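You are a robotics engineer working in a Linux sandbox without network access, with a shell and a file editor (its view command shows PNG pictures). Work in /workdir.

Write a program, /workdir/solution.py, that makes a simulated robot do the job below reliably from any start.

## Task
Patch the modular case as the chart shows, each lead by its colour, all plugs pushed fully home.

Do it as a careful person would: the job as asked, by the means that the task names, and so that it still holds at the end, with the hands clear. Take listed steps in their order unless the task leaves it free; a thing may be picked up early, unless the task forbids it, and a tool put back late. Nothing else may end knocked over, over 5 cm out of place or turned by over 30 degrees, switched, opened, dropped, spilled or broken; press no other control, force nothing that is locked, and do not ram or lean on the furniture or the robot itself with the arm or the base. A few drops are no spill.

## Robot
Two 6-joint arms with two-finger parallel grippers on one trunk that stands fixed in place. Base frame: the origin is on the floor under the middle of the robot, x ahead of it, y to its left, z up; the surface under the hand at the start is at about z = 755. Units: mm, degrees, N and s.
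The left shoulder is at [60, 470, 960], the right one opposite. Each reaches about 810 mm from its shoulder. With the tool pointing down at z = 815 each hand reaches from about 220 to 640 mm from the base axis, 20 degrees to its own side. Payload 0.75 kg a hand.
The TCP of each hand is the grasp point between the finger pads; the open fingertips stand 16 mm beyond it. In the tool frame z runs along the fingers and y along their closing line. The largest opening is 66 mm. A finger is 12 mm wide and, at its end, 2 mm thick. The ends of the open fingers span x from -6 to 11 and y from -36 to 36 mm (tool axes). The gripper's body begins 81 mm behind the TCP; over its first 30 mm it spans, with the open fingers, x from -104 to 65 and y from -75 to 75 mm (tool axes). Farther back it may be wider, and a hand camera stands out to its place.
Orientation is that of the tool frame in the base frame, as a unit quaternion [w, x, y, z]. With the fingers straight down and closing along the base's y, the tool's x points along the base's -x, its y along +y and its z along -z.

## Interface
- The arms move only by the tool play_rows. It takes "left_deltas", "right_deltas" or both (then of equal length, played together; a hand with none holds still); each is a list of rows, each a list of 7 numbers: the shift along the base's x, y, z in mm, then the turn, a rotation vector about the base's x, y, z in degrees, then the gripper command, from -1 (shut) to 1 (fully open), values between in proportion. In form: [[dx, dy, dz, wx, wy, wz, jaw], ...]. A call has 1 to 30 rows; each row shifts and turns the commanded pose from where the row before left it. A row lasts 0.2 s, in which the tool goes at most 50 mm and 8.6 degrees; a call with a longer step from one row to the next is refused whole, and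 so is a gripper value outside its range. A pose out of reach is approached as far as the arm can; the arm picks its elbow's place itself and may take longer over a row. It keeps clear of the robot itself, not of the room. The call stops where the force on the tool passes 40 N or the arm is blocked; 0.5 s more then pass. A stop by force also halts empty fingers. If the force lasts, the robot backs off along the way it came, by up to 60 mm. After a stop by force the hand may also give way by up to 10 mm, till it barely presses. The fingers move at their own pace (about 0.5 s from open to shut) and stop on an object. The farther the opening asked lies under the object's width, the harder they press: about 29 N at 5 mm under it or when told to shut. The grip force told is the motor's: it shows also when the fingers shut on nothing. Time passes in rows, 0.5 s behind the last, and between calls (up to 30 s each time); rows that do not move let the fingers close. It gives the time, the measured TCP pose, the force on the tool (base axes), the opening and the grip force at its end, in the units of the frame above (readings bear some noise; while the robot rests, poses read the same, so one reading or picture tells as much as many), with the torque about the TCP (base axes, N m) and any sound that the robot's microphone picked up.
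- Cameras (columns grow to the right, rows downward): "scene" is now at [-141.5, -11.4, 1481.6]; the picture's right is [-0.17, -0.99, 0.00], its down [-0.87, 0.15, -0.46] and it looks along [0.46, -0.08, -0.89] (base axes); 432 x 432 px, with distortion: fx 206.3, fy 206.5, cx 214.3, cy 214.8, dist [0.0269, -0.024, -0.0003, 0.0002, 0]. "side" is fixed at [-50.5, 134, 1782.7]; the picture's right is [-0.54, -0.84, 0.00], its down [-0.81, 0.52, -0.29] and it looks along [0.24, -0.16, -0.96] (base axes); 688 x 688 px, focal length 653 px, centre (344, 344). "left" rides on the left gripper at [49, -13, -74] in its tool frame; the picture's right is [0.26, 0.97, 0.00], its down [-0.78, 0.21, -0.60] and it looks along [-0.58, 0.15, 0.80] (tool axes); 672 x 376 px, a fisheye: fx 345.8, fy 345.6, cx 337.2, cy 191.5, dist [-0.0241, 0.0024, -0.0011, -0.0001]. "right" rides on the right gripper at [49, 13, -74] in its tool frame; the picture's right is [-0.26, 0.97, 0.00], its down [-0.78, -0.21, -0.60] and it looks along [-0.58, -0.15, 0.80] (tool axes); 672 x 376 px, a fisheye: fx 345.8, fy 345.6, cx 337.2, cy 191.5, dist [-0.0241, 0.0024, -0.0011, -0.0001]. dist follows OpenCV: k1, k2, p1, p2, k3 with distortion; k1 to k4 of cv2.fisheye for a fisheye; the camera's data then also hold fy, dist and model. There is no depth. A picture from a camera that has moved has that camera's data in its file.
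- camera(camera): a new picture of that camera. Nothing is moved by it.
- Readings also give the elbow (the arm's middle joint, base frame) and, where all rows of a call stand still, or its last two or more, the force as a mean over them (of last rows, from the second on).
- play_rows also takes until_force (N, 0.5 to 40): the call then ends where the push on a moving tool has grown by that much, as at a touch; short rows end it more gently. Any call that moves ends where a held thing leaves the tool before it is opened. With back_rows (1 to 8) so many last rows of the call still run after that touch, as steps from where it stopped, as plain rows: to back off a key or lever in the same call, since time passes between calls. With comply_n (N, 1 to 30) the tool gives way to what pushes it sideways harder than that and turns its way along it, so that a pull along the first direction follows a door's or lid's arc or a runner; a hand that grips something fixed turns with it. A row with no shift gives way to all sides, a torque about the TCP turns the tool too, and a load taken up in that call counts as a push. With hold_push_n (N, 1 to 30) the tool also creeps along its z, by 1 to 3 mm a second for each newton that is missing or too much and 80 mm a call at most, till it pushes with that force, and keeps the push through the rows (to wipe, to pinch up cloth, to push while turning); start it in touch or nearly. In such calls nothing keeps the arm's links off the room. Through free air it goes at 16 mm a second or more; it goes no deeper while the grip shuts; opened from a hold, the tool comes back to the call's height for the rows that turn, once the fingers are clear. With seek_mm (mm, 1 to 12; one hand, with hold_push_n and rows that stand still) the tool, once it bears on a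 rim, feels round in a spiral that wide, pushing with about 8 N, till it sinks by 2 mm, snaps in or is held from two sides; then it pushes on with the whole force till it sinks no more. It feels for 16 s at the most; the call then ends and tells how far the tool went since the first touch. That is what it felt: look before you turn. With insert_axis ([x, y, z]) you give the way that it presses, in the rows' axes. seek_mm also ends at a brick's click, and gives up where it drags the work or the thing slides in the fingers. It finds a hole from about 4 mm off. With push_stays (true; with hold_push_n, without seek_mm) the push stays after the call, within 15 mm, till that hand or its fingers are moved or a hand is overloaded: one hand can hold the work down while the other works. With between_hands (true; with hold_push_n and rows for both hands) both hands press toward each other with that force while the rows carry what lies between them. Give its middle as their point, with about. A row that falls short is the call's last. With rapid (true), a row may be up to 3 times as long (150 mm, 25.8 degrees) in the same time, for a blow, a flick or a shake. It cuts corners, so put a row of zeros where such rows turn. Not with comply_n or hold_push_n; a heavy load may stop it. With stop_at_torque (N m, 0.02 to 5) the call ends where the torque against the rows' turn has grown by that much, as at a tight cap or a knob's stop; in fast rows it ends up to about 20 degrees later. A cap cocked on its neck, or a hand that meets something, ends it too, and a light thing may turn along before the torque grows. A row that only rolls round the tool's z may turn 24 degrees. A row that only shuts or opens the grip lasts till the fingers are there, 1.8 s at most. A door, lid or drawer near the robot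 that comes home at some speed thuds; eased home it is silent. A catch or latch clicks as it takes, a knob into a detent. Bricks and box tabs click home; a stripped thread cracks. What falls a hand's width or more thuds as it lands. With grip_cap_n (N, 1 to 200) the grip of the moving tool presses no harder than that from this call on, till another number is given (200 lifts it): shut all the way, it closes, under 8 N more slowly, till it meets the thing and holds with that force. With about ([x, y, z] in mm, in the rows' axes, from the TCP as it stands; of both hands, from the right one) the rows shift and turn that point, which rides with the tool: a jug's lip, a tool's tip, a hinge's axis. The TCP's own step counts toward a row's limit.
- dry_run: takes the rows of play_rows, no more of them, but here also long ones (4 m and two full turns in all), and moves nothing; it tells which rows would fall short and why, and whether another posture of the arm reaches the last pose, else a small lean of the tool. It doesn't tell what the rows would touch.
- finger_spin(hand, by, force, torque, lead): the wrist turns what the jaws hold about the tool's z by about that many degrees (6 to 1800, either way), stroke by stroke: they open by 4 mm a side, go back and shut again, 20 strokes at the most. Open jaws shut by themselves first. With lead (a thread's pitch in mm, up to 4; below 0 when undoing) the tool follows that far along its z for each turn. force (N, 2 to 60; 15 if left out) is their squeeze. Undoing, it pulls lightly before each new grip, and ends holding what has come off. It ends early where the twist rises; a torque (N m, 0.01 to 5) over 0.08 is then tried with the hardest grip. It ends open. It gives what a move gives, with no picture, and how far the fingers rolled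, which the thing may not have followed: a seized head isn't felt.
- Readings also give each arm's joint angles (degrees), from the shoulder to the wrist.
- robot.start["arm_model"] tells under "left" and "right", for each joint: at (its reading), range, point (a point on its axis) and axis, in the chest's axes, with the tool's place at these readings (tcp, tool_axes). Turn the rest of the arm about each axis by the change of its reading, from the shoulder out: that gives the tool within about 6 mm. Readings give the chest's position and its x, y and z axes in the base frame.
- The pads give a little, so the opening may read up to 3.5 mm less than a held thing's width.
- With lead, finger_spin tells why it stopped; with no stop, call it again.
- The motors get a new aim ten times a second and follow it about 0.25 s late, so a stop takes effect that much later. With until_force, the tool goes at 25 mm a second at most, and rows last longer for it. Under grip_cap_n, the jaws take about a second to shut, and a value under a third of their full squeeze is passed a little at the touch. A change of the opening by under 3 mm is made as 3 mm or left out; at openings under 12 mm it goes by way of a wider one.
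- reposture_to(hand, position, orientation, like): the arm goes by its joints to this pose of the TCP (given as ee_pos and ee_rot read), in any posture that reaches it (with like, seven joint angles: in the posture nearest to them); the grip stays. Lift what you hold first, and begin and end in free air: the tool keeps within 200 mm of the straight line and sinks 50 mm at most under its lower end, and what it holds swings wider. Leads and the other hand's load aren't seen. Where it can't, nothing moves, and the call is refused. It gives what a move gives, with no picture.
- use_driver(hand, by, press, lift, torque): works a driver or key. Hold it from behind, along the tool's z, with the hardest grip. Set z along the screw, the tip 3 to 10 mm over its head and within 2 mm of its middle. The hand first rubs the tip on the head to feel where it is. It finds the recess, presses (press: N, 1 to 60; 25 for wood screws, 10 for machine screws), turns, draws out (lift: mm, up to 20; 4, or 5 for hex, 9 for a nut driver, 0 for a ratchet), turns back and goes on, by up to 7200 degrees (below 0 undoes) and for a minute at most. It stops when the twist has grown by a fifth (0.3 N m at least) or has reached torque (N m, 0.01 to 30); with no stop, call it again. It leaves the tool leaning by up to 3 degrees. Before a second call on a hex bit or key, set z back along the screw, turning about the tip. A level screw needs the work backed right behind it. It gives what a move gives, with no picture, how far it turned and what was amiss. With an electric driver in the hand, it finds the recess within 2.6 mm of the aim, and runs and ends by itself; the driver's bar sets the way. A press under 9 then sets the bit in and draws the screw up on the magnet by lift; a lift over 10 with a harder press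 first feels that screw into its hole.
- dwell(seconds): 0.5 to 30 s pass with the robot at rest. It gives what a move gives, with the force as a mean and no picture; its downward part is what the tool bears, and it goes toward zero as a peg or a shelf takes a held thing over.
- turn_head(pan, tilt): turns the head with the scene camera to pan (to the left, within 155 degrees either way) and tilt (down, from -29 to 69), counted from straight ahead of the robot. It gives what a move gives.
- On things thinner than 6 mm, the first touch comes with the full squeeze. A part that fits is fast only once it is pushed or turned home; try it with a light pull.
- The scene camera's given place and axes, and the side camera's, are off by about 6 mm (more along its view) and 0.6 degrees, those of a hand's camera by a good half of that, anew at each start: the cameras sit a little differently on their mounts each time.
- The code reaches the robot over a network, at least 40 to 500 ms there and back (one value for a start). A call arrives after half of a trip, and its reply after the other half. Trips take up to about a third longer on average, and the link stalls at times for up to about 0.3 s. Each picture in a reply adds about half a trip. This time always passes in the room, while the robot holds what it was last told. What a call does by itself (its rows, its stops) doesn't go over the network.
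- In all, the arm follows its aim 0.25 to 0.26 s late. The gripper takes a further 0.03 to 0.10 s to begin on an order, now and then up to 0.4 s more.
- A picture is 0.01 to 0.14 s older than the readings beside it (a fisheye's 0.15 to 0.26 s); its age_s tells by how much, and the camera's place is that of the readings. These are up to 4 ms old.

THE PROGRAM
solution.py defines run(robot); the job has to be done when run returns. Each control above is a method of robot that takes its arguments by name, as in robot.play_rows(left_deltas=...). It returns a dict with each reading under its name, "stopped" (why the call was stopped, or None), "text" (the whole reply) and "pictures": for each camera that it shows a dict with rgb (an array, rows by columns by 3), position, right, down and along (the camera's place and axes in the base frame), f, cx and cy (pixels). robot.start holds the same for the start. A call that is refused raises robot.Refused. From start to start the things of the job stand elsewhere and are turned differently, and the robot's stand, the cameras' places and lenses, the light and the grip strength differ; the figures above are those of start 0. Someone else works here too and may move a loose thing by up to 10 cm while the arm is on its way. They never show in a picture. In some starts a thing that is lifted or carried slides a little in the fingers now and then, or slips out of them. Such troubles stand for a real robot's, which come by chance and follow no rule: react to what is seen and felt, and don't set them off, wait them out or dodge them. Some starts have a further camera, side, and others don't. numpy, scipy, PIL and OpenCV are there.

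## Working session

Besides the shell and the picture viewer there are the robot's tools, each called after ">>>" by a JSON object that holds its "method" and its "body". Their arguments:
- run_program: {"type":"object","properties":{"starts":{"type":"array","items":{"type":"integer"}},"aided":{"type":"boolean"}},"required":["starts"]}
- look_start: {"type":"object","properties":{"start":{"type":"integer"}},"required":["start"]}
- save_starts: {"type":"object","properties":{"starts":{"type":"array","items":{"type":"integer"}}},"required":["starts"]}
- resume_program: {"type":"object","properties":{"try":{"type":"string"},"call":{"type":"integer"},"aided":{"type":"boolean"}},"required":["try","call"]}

Start 0 reads:
time: 0.0
left_ee_pos: [301.9, 186.3, 1092.0]
left_ee_rot: [-0.004, 0.0, 1.0, 0.005]
left_ft_force: [-0.6, -0.4, 0.4]
left_moment: [0.03, 0.01, -0.02]
left_gripper_width: 66.0
left_grasp_force: 0.1
left_joint angles: [49.6, 3.5, 0.0, 79.7, 0.0, 97.6, 49.5]
left_elbow: [109.9, 411.1, 1255.8]
right_ee_pos: [277.3, -85.1, 1070.6]
right_ee_rot: [-0.004, -0.001, 1.0, -0.005]
right_ft_force: [0.9, -0.2, -0.2]
right_moment: [0.0, 0.02, -0.02]
right_gripper_width: 66.0
right_grasp_force: 0.1
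right_joint angles: [60.5, 17.7, 0.0, 64.2, 0.1, 98.9, 60.4]
right_elbow: [132.9, -340.9, 1227.7]
chest position: [0.1, -0.1, 959.9]
chest axes: [[1.0, 0.0, 0.0], [0.0, 1.0, 0.0], [0.0, 0.0, 1.0]]
head pan, tilt: [-9.8, 62.4]
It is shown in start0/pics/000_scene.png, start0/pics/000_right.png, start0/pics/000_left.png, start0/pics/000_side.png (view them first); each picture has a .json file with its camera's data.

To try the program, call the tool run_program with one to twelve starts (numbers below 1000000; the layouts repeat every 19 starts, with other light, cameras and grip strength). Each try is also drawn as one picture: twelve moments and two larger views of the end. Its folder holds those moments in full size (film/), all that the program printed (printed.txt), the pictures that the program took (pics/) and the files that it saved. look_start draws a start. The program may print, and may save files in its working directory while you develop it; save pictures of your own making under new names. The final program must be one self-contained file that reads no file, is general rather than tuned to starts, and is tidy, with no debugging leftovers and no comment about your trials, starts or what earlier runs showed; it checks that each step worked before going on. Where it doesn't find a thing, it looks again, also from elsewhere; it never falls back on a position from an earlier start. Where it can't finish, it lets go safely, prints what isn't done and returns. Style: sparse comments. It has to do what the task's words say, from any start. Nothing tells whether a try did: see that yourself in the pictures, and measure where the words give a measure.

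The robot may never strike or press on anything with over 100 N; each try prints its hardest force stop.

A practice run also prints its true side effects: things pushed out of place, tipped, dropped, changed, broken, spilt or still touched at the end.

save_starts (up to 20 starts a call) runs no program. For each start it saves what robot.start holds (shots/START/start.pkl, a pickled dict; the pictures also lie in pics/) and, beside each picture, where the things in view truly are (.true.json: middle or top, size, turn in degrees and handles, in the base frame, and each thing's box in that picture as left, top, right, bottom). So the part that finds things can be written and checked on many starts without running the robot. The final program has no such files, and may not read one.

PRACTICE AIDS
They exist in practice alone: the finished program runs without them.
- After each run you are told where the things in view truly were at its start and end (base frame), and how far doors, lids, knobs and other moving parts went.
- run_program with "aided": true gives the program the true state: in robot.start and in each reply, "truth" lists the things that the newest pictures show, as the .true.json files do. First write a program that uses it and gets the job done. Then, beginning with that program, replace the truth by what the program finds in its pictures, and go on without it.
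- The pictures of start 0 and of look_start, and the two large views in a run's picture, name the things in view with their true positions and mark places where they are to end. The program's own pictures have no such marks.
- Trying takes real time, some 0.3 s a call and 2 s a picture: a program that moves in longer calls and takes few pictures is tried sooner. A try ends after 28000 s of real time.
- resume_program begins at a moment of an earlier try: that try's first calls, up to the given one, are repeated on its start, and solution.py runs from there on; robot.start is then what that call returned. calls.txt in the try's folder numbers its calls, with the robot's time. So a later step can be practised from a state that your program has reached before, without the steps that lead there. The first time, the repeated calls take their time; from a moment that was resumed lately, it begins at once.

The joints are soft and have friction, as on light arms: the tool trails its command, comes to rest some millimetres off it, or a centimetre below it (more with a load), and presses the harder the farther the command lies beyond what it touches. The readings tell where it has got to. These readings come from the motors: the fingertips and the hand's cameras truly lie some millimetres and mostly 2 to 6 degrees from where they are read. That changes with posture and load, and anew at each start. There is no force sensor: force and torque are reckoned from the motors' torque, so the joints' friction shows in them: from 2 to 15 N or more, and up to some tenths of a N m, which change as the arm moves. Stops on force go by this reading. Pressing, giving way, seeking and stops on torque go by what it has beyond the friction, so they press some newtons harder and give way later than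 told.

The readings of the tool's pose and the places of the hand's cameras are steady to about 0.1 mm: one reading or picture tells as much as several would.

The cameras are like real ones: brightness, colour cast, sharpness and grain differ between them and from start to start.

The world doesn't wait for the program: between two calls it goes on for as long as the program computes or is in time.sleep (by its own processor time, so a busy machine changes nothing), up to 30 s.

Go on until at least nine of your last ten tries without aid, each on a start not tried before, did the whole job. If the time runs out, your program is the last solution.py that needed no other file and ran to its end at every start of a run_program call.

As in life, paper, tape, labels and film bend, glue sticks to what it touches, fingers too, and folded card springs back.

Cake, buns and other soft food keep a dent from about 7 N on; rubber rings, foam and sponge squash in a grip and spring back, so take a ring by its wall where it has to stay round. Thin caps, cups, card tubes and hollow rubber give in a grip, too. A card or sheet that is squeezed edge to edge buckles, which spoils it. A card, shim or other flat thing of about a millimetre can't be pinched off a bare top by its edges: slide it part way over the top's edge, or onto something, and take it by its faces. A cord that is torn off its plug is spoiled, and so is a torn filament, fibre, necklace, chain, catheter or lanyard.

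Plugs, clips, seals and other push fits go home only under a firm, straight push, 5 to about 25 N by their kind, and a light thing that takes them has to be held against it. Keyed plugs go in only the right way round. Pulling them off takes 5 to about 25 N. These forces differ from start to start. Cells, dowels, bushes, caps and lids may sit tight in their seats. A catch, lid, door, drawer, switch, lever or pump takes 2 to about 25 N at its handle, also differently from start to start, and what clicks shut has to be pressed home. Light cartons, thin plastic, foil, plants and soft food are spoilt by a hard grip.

```bash
cd /workdir; ls -laR . | head -50; for f in start0/pics/*.json; do echo $f; cat $f; echo; done; nproc; free -g; python3 -c "import cv2, scipy, numpy; print(cv2.__version__, scipy.__version__, numpy.__version__)"; pip list 2>/dev/null
```

```text
.:
total 16
drwxr-xr-x  4 agent agent 4096 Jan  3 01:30 .
drwxr-xr-x 22 root  root  4096 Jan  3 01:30 ..
drwxr-xr-x  2 agent agent 4096 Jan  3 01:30 pics
drwxr-xr-x  3 agent agent 4096 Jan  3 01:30 start0

./pics:
total 8
drwxr-xr-x 2 agent agent 4096 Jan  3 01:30 .
drwxr-xr-x 4 agent agent 4096 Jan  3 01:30 ..

./start0:
total 12
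drwxr-xr-x 3 agent agent 4096 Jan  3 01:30 .
drwxr-xr-x 4 agent agent 4096 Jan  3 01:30 ..
drwxr-xr-x 2 agent agent 4096 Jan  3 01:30 pics

./start0/pics:
total 1932
drwxr-xr-x 2 agent agent   4096 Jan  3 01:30 .
drwxr-xr-x 3 agent agent   4096 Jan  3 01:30 ..
-rw-r--r-- 1 agent agent    271 Jan  1  1970 000_left.json
-rw-r--r-- 1 agent agent 418023 Jan  1  1970 000_left.png
-rw-r--r-- 1 agent agent    274 Jan  1  1970 000_right.json
-rw-r--r-- 1 agent agent 379666 Jan  1  1970 000_right.png
-rw-r--r-- 1 agent agent    274 Jan  1  1970 000_scene.json
-rw-r--r-- 1 agent agent 303180 Jan  1  1970 000_scene.png
-rw-r--r-- 1 agent agent    197 Jan  1  1970 000_side.json
-rw-r--r-- 1 agent agent 840972 Jan  1  1970 000_side.png
start0/pics/000_left.json
{"position": [254.0, 172.4, 1165.3], "right": [-0.2544, 0.967, 0.0116], "down": [0.7799, 0.198, 0.5938], "along": [0.572, 0.1602, -0.8045], "f": 345.8, "cx": 337.2, "cy": 191.5, "fy": 345.6, "dist": [-0.0241, 0.0024, -0.0011, -0.0001], "model": "fisheye", "age_s": 0.207}
start0/pics/000_right.json
{"position": [228.7, -72.4, 1144.9], "right": [0.2555, 0.9667, -0.012], "down": [0.7792, -0.1985, 0.5945], "along": [0.5724, -0.1612, -0.804], "f": 345.8, "cx": 337.2, "cy": 191.5, "fy": 345.6, "dist": [-0.0241, 0.0024, -0.0011, -0.0001], "model": "fisheye", "age_s": 0.235}
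start0/pics/000_scene.json
{"position": [-141.5, -11.4, 1481.6], "right": [-0.1706, -0.9853, 0.0], "down": [-0.8734, 0.1513, -0.463], "along": [0.4562, -0.079, -0.8864], "f": 206.3, "cx": 214.3, "cy": 214.8, "fy": 206.5, "dist": [0.0269, -0.024, -0.0003, 0.0002, 0], "model": "radial", "age_s": 0.036}
start0/pics/000_side.json
{"position": [-50.5, 134.0, 1782.7], "right": [-0.5388, -0.8424, 0.0], "down": [-0.8065, 0.5158, -0.2889], "along": [0.2434, -0.1557, -0.9573], "f": 652.7, "cx": 344.0, "cy": 344.0, "age_s": 0.037}
2
               total        used        free      shared  buff/cache   available
Mem:               3           0           3           0           0           3
Swap:              0           0           0
4.12.0 1.16.1 2.3.5
```

View /workdir/start0/pics/000_scene.png

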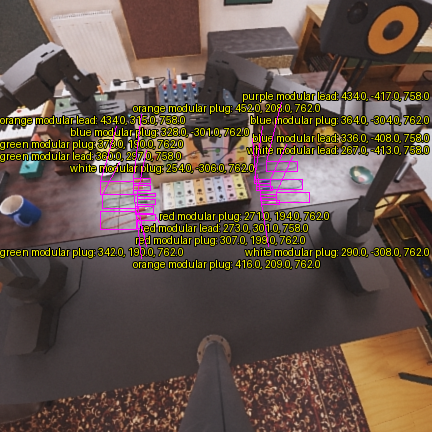

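View /workdir/start0/pics/000_right.png

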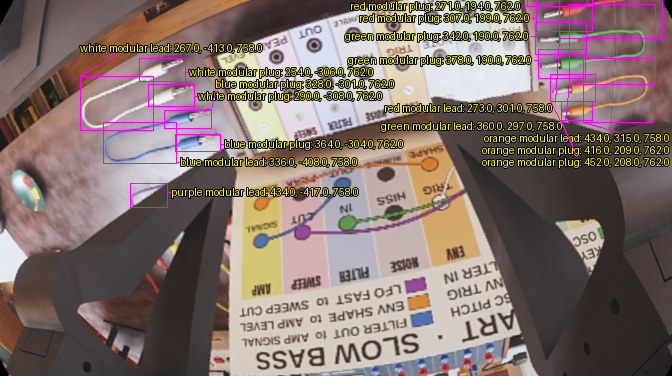

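View /workdir/start0/pics/000_left.png

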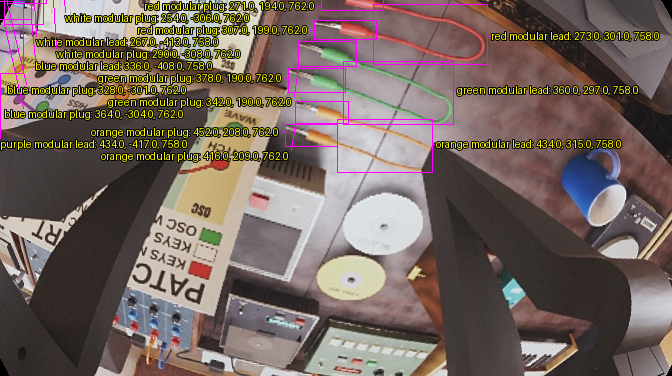

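View /workdir/start0/pics/000_side.png

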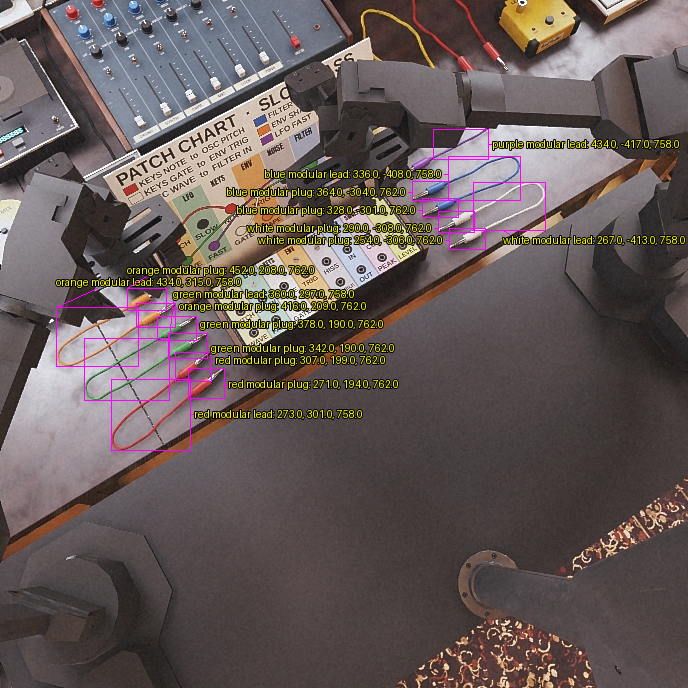

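>>> {"method": "save_starts", "body": {"starts": [0,1,2,3,4,5,6,7,8,9,10,11,12,13,14,15,16,17,18]}}

```text
shots/0: start.pkl, pics/000_scene.true.json, pics/000_right.true.json, pics/000_left.true.json, pics/000_side.true.json
shots/1: start.pkl, pics/000_scene.true.json, pics/000_right.true.json, pics/000_left.true.json, pics/000_side.true.json
shots/2: start.pkl, pics/000_scene.true.json, pics/000_right.true.json, pics/000_left.true.json, pics/000_side.true.json
shots/3: start.pkl, pics/000_scene.true.json, pics/000_right.true.json, pics/000_left.true.json, pics/000_side.true.json
shots/4: start.pkl, pics/000_scene.true.json, pics/000_right.true.json, pics/000_left.true.json, pics/000_side.true.json
shots/5: start.pkl, pics/000_scene.true.json, pics/000_right.true.json, pics/000_left.true.json, pics/000_side.true.json
shots/6: start.pkl, pics/000_scene.true.json, pics/000_right.true.json, pics/000_left.true.json, pics/000_side.true.json
shots/7: start.pkl, pics/000_scene.true.json, pics/000_right.true.json, pics/000_left.true.json, pics/000_side.true.json
shots/8: start.pkl, pics/000_scene.true.json, pics/000_right.true.json, pics/000_left.true.json, pics/000_side.true.json
shots/9: start.pkl, pics/000_scene.true.json, pics/000_right.true.json, pics/000_left.true.json, pics/000_side.true.json
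shots/10: start.pkl, pics/000_scene.true.json, pics/000_right.true.json, pics/000_left.true.json, pics/000_side.true.json
shots/11: start.pkl, pics/000_scene.true.json, pics/000_right.true.json, pics/000_left.true.json, pics/000_side.true.json
shots/12: start.pkl, pics/000_scene.true.json, pics/000_right.true.json, pics/000_left.true.json, pics/000_side.true.json
shots/13: start.pkl, pics/000_scene.true.json, pics/000_right.true.json, pics/000_left.true.json, pics/000_side.true.json
shots/14: start.pkl, pics/000_scene.true.json, pics/000_right.true.json, pics/000_left.true.json, pics/000_side.true.json
shots/15: start.pkl, pics/000_scene.true.json, pics/000_right.true.json, pics/000_left.true.json, pics/000_side.true.json
shots/16: start.pkl, pics/000_scene.true.json, pics/000_right.true.json, pics/000_left.true.json, pics/000_side.true.json
shots/17: start.pkl, pics/000_scene.true.json, pics/000_right.true.json, pics/000_left.true.json, pics/000_side.true.json
shots/18: start.pkl, pics/000_scene.true.json, pics/000_right.true.json, pics/000_left.true.json, pics/000_side.true.json
```

```bash
cd /workdir; ls shots/0 shots/0/pics; cat shots/0/pics/000_side.true.json; echo; cat shots/0/pics/000_scene.true.json | head -c 1500; python3 -c "
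import pickle
s=pickle.load(open('shots/0/start.pkl','rb'))
for k,v in s.items():
    if k=='pictures':
        for c,p in v.items(): print(c,{a:(b if a!='rgb' else b.shape) for a,b in p.items()})
    else: print(k,repr(v))
"
```

```text
shots/0:
pics
start.pkl

shots/0/pics:
000_left.json
000_left.png
000_left.true.json
000_right.json
000_right.png
000_right.true.json
000_scene.json
000_scene.png
000_scene.true.json
000_side.json
000_side.png
000_side.true.json
{"time_s": 0.0, "things": [{"name": "red modular lead", "centre": [273.0, 301.0, 758.0], "corners": [[273.0, 362.0, 757.0], [250.0, 357.0, 757.0], [266.0, 226.0, 762.0], [302.0, 232.0, 762.0]], "top_z": 762.0, "box": [111, 379, 190, 450]}, {"name": "red modular plug", "centre": [271.0, 194.0, 762.0], "size": [14.0, 14.0, 70.0], "yaw": 57.0, "tilt": 90, "foot_top_z": [755.0, 769.0], "box": [188, 368, 224, 398]}, {"name": "red modular plug", "centre": [307.0, 199.0, 762.0], "size": [14.0, 14.0, 70.0], "yaw": -180.0, "tilt": 90, "foot_top_z": [755.0, 769.0], "box": [175, 352, 211, 381]}, {"name": "white modular lead", "centre": [267.0, -413.0, 758.0], "corners": [[253.0, -339.0, 762.0], [251.0, -470.0, 757.0], [277.0, -472.0, 757.0], [289.0, -341.0, 762.0]], "top_z": 762.0, "box": [473, 182, 545, 230]}, {"name": "white modular plug", "centre": [254.0, -306.0, 762.0], "size": [14.0, 14.0, 70.0], "yaw": 143.0, "tilt": 90, "foot_top_z": [755.0, 769.0], "box": [449, 228, 485, 249]}, {"name": "white modular plug", "centre": [290.0, -308.0, 762.0], "size": [14.0, 14.0, 70.0], "yaw": 36.0, "tilt": 90, "foot_top_z": [755.0, 769.0], "box": [438, 211, 474, 232]}, {"name": "green modular lead", "centre": [360.0, 297.0, 758.0], "corners": [[372.0, 360.0, 757.0], [347.0, 361.0, 757.0], [342.0, 223.0, 762.0], [378.0, 223.0, 762.0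]], "top_z": 762.0, "box": [84, 338, 169, 400]}, {"name": "green modular plug", "centre": [342.0, 190.0, 762.0], "size": [14.0, 14.0, 70.0], "yaw": 11.0, "tilt": 90, "foot_top_z": [755.0, 769.0], "box": [168, 333, 207, 358]}, {"name": "green modular plug", "centre": [378.0, 190.0, 762.0], "size": [14.0, 14.0, 70.0], "yaw": 167.0, "tilt": 90, "foot_top_z": [755.0, 769.0], "box": [157, 316, 196, 340]}, {"name": "blue modular lead", "centre": [336.0, -408.0, 758.0], "corners": [[325.0, -334.0, 762.0], [318.0, -464.0, 757.0], [344.0, -468.0, 757.0], [361.0, -337.0, 762.0]], "top_z": 762.0, "box": [448, 156, 520, 200]}, {"name": "blue modular plug", "centre": [328.0, -301.0, 762.0], "size": [14.0, 14.0, 70.0], "yaw": 159.0, "tilt": 90, "foot_top_z": [755.0, 769.0], "box": [422, 198, 458, 217]}, {"name": "blue modular plug", "centre": [364.0, -304.0, 762.0], "size": [14.0, 14.0, 70.0], "yaw": 50.0, "tilt": 90, "foot_top_z": [755.0, 769.0], "box": [412, 181, 448, 200]}, {"name": "orange modular lead", "centre": [434.0, 315.0, 758.0], "corners": [[445.0, 375.0, 757.0], [421.0, 373.0, 757.0], [416.0, 242.0, 762.0], [452.0, 241.0, 762.0]], "top_z": 762.0, "box": [56, 307, 138, 366]}, {"name": "orange modular plug", "centre": [416.0, 209.0, 762.0], "size": [14.0, 14.0, 70.0], "yaw": 12.0, "tilt": 90, "foot_top_z": [755.0, 769.0], "box": [136, 303, 175, 327]}, {"name": "orange modular plug", "centre": [452.0, 208.0, 762.0], "size": [14.0, 14.0, 70.0], "yaw": 173.0, "tilt": 90, "foot_top_z": [755.0, 769.0], "box": [127, 288, 166, 310]}, {"name": "purple modular lead", "centre": [434.0, -417.0, 758.0], "corners": [[452.0, -344.0, 762.0], [416.0, -343.0, 762.0], [421.0, -480.0, 757.0], [450.0, -478.0, 757.0]], "top_z": 762.0, "box": [433, 129, 488, 159]}]}
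{"time_s": 0.0, "things": [{"name": "red modular lead", "centre": [273.0, 301.0, 758.0], "corners": [[273.0, 362.0, 757.0], [250.0, 357.0, 757.0], [266.0, 226.0, 762.0], [302.0, 232.0, 762.0]], "top_z": 762.0, "box": [100, 211, 136, 229]}, {"name": "red modular plug", "centre": [271.0, 194.0, 762.0], "size": [14.0, 14.0, 70.0], "yaw": 57.0, "tilt": 90, "foot_top_z": [755.0, 769.0], "box": [136, 214, 155, 220]}, {"name": "red modular plug", "centre": [307.0, 199.0, 762.0], "size": [14.0, 14.0, 70.0], "yaw": -180.0, "tilt": 90, "foot_top_z": [755.0, 769.0], "box": [135, 206, 153, 213]}, {"name": "white modular lead", "centre": [267.0, -413.0, 758.0], "corners": [[253.0, -339.0, 762.0], [251.0, -470.0, 757.0], [277.0, -472.0, 757.0], [289.0, -341.0, 762.0]], "top_z": 762.0, "box": [276, 192, 309, 202]}, {"name": "white modular plug", "centre": [254.0, -306.0, 762.0], "size": [14.0, 14.0, 70.0], "yaw": 143.0, "tilt": 90, "foot_top_z": [755.0, 769.0], "box": [261, 200, 279, 204]}, {"name": "white modular plug", "centre": [290.0, -308.0, 762.0], "size": [14.0, 14.0, 70.0], "yaw": 36.0, "tilt": 90, "foot_top_z": [755.0, 769.0], "box": [260, 194, 276, 197]}, {"name": "green modular lead", "centre": [360.0, 297.0, 758.0], "corners": [[372.0, 360.0, 757.0], [347.0, 361.0, 757.0], [342.0, 223.0, 762.0], [378.0, 223.0, 762.0]], "top_z": 762.0, "box": [102, 194, 137, 208]}, {"name": "green modular plug", "centre": [342.0, 190.0, 762.0], "size": [14.0, 14.0, 70.0], "yaw": 11.0, "tilt": 90,stopped None
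text 'time: 0.0\nleft_ee_pos: [301.9, 186.3, 1092.0]\nleft_ee_rot: [-0.004, 0.0, 1.0, 0.005]\nleft_ft_force: [-0.6, -0.4, 0.4]\nleft_moment: [0.03, 0.01, -0.02]\nleft_gripper_width: 66.0\nleft_grasp_force: 0.1\nleft_joint angles: [49.6, 3.5, 0.0, 79.7, 0.0, 97.6, 49.5]\nleft_elbow: [109.9, 411.1, 1255.8]\nright_ee_pos: [277.3, -85.1, 1070.6]\nright_ee_rot: [-0.004, -0.001, 1.0, -0.005]\nright_ft_force: [0.9, -0.2, -0.2]\nright_moment: [0.0, 0.02, -0.02]\nright_gripper_width: 66.0\nright_grasp_force: 0.1\nright_joint angles: [60.5, 17.7, 0.0, 64.2, 0.1, 98.9, 60.4]\nright_elbow: [132.9, -340.9, 1227.7]\nchest position: [0.1, -0.1, 959.9]\nchest axes: [[1.0, 0.0, 0.0], [0.0, 1.0, 0.0], [0.0, 0.0, 1.0]]\nhead pan, tilt: [-9.8, 62.4]'
time 0.0
left_ee_pos [301.9, 186.3, 1092.0]
left_ee_rot [-0.004, 0.0, 1.0, 0.005]
left_ft_force [-0.6, -0.4, 0.4]
left_moment [0.03, 0.01, -0.02]
left_gripper_width 66.0
left_grasp_force 0.1
left_joint angles [49.6, 3.5, 0.0, 79.7, 0.0, 97.6, 49.5]
left_elbow [109.9, 411.1, 1255.8]
right_ee_pos [277.3, -85.1, 1070.6]
right_ee_rot [-0.004, -0.001, 1.0, -0.005]
right_ft_force [0.9, -0.2, -0.2]
right_moment [0.0, 0.02, -0.02]
right_gripper_width 66.0
right_grasp_force 0.1
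right_joint angles [60.5, 17.7, 0.0, 64.2, 0.1, 98.9, 60.4]
right_elbow [132.9, -340.9, 1227.7]
chest position [0.1, -0.1, 959.9]
chest axes [[1.0, 0.0, 0.0], [0.0, 1.0, 0.0], [0.0, 0.0, 1.0]]
head pan, tilt [-9.8, 62.4]
scene {'position': array([-141.5,  -11.4, 1481.6]), 'right': array([-0.1706, -0.9853,  0.    ]), 'down': array([-0.8734,  0.1513, -0.463 ]), 'along': array([ 0.4562, -0.079 , -0.8864]), 'f': 206.3, 'cx': 214.3, 'cy': 214.8, 'fy': 206.5, 'dist': array([ 0.0269, -0.024 , -0.0003,  0.0002,  0.    ]), 'model': 'radial', 'age_s': 0.036, 'rgb': (432, 432, 3)}
right {'position': array([ 228.7,  -72.4, 1144.9]), 'right': array([ 0.2555,  0.9667, -0.012 ]), 'down': array([ 0.7792, -0.1985,  0.5945]), 'along': array([ 0.5724, -0.1612, -0.804 ]), 'f': 345.8, 'cx': 337.2, 'cy': 191.5, 'fy': 345.6, 'dist': array([-0.0241,  0.0024, -0.0011, -0.0001]), 'model': 'fisheye', 'age_s': 0.235, 'rgb': (376, 672, 3)}
left {'position': array([ 254. ,  172.4, 1165.3]), 'right': array([-0.2544,  0.967 ,  0.0116]), 'down': array([0.7799, 0.198 , 0.5938]), 'along': array([ 0.572 ,  0.1602, -0.8045]), 'f': 345.8, 'cx': 337.2, 'cy': 191.5, 'fy': 345.6, 'dist': array([-0.0241,  0.0024, -0.0011, -0.0001]), 'model': 'fisheye', 'age_s': 0.207, 'rgb': (376, 672, 3)}
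side {'position': array([ -50.5,  134. , 1782.7]), 'right': array([-0.5388, -0.8424,  0.    ]), 'down': array([-0.8065,  0.5158, -0.2889]), 'along': array([ 0.2434, -0.1557, -0.9573]), 'f': 652.7, 'cx': 344.0, 'cy': 344.0, 'age_s': 0.037, 'rgb': (688, 688, 3)}
arm_model {'left': {'at': [49.59, 3.46, 0.0, 79.68, -0.03, 97.62, 49.52], 'range': [[-175.0, 175.0], [-104.0, 70.0], [0.0, 0.0], [2.0, 178.0], [-175.0, 175.0], [-105.0, 126.0], [-175.0, 175.0]], 'point': [[60.0, 470.0, -48.1], [60.0, 470.0, 0.0], [60.0, 470.0, 0.0], [110.3, 411.0, 295.9], [239.0, 259.8, 319.8], [303.3, 184.2, 331.7], [302.5, 185.3, 227.0]], 'axis': [[0.0, 0.0, -1.0], [0.7614, 0.6482, 0.0], [0.0, 0.0, 0.0], [0.7614, 0.6482, 0.0], [-0.6436, 0.756, -0.1195], [0.7614, 0.6483, 0.0006], [0.0081, -0.0104, 0.9999]], 'slides': [False, False, False, False, False, False, False], 'tcp': [301.8, 186.3, 132.0], 'tool_axes': [[-1.0, 0.0004, 0.0073], [0.0005, 0.9999, 0.0104], [-0.0073, 0.0104, -0.9999]]}, 'right': {'at': [60.52, 17.65, 0.0, 64.22, 0.06, 98.89, 60.4], 'range': [[-175.0, 175.0], [-104.0, 70.0], [0.0, 0.0], [2.0, 178.0], [-175.0, 175.0], [-105.0, 126.0], [-175.0, 175.0]], 'point': [[60.0, -470.0, -48.0], [60.0, -470.0, 0.0], [60.0, -470.0, 0.0], [132.7, -341.4, 267.8], [230.1, -169.0, 296.1], [278.8, -82.9, 310.2], [278.0, -84.0, 205.5]], 'axis': [[0.0, 0.0, 1.0], [-0.8706, 0.4921, 0.0], [0.0, 0.0, 0.0], [-0.8706, 0.4921, 0.0], [0.4871, 0.8618, 0.1414], [-0.8706, 0.4919, 0.001], [-0.0073, -0.011, -0.9999]], 'slides': [False, False, False, False, False, False, False], 'tcp': [277.4, -85.1, 110.5], 'tool_axes': [[-1.0, -0.0015, 0.0066], [-0.0016, 0.9999, -0.011], [-0.0065, -0.011, -0.9999]]}}
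```

```bash
cd /workdir; mkdir -p v; cat > mont.py <<'E'
import sys,cv2,numpy as np
def mont(ims,cols,scale=1):
    h=max(i.shape[0] for i in ims); w=max(i.shape[1] for i in ims)
    rows=(len(ims)+cols-1)//cols
    o=np.zeros((rows*h,cols*w,3),np.uint8)
    for k,i in enumerate(ims):
        if i.ndim==2: i=cv2.cvtColor(i,cv2.COLOR_GRAY2BGR)
        o[k//cols*h:k//cols*h+i.shape[0],k%cols*w:k%cols*w+i.shape[1]]=i
    if scale!=1: o=cv2.resize(o,None,fx=scale,fy=scale,interpolation=cv2.INTER_CUBIC if scale>1 else cv2.INTER_AREA)
    return o
if __name__=='__main__':
    out,cols,scale=sys.argv[1],int(sys.argv[2]),float(sys.argv[3])
    cv2.imwrite(out,mont([cv2.imread(f) for f in sys.argv[4:]],cols,scale))
E
python3 mont.py v/a.png 3 1 shots/{0,1,2,3,4,5}/pics/000_side.png
python3 mont.py v/b.png 1 2 shots/0/pics/000_right.png shots/0/pics/000_left.png
python3 mont.py v/c.png 4 1 shots/{0,1,2,3,4,5,6,7,8,9,10,11}/pics/000_scene.png
```

```text
(no output)
```

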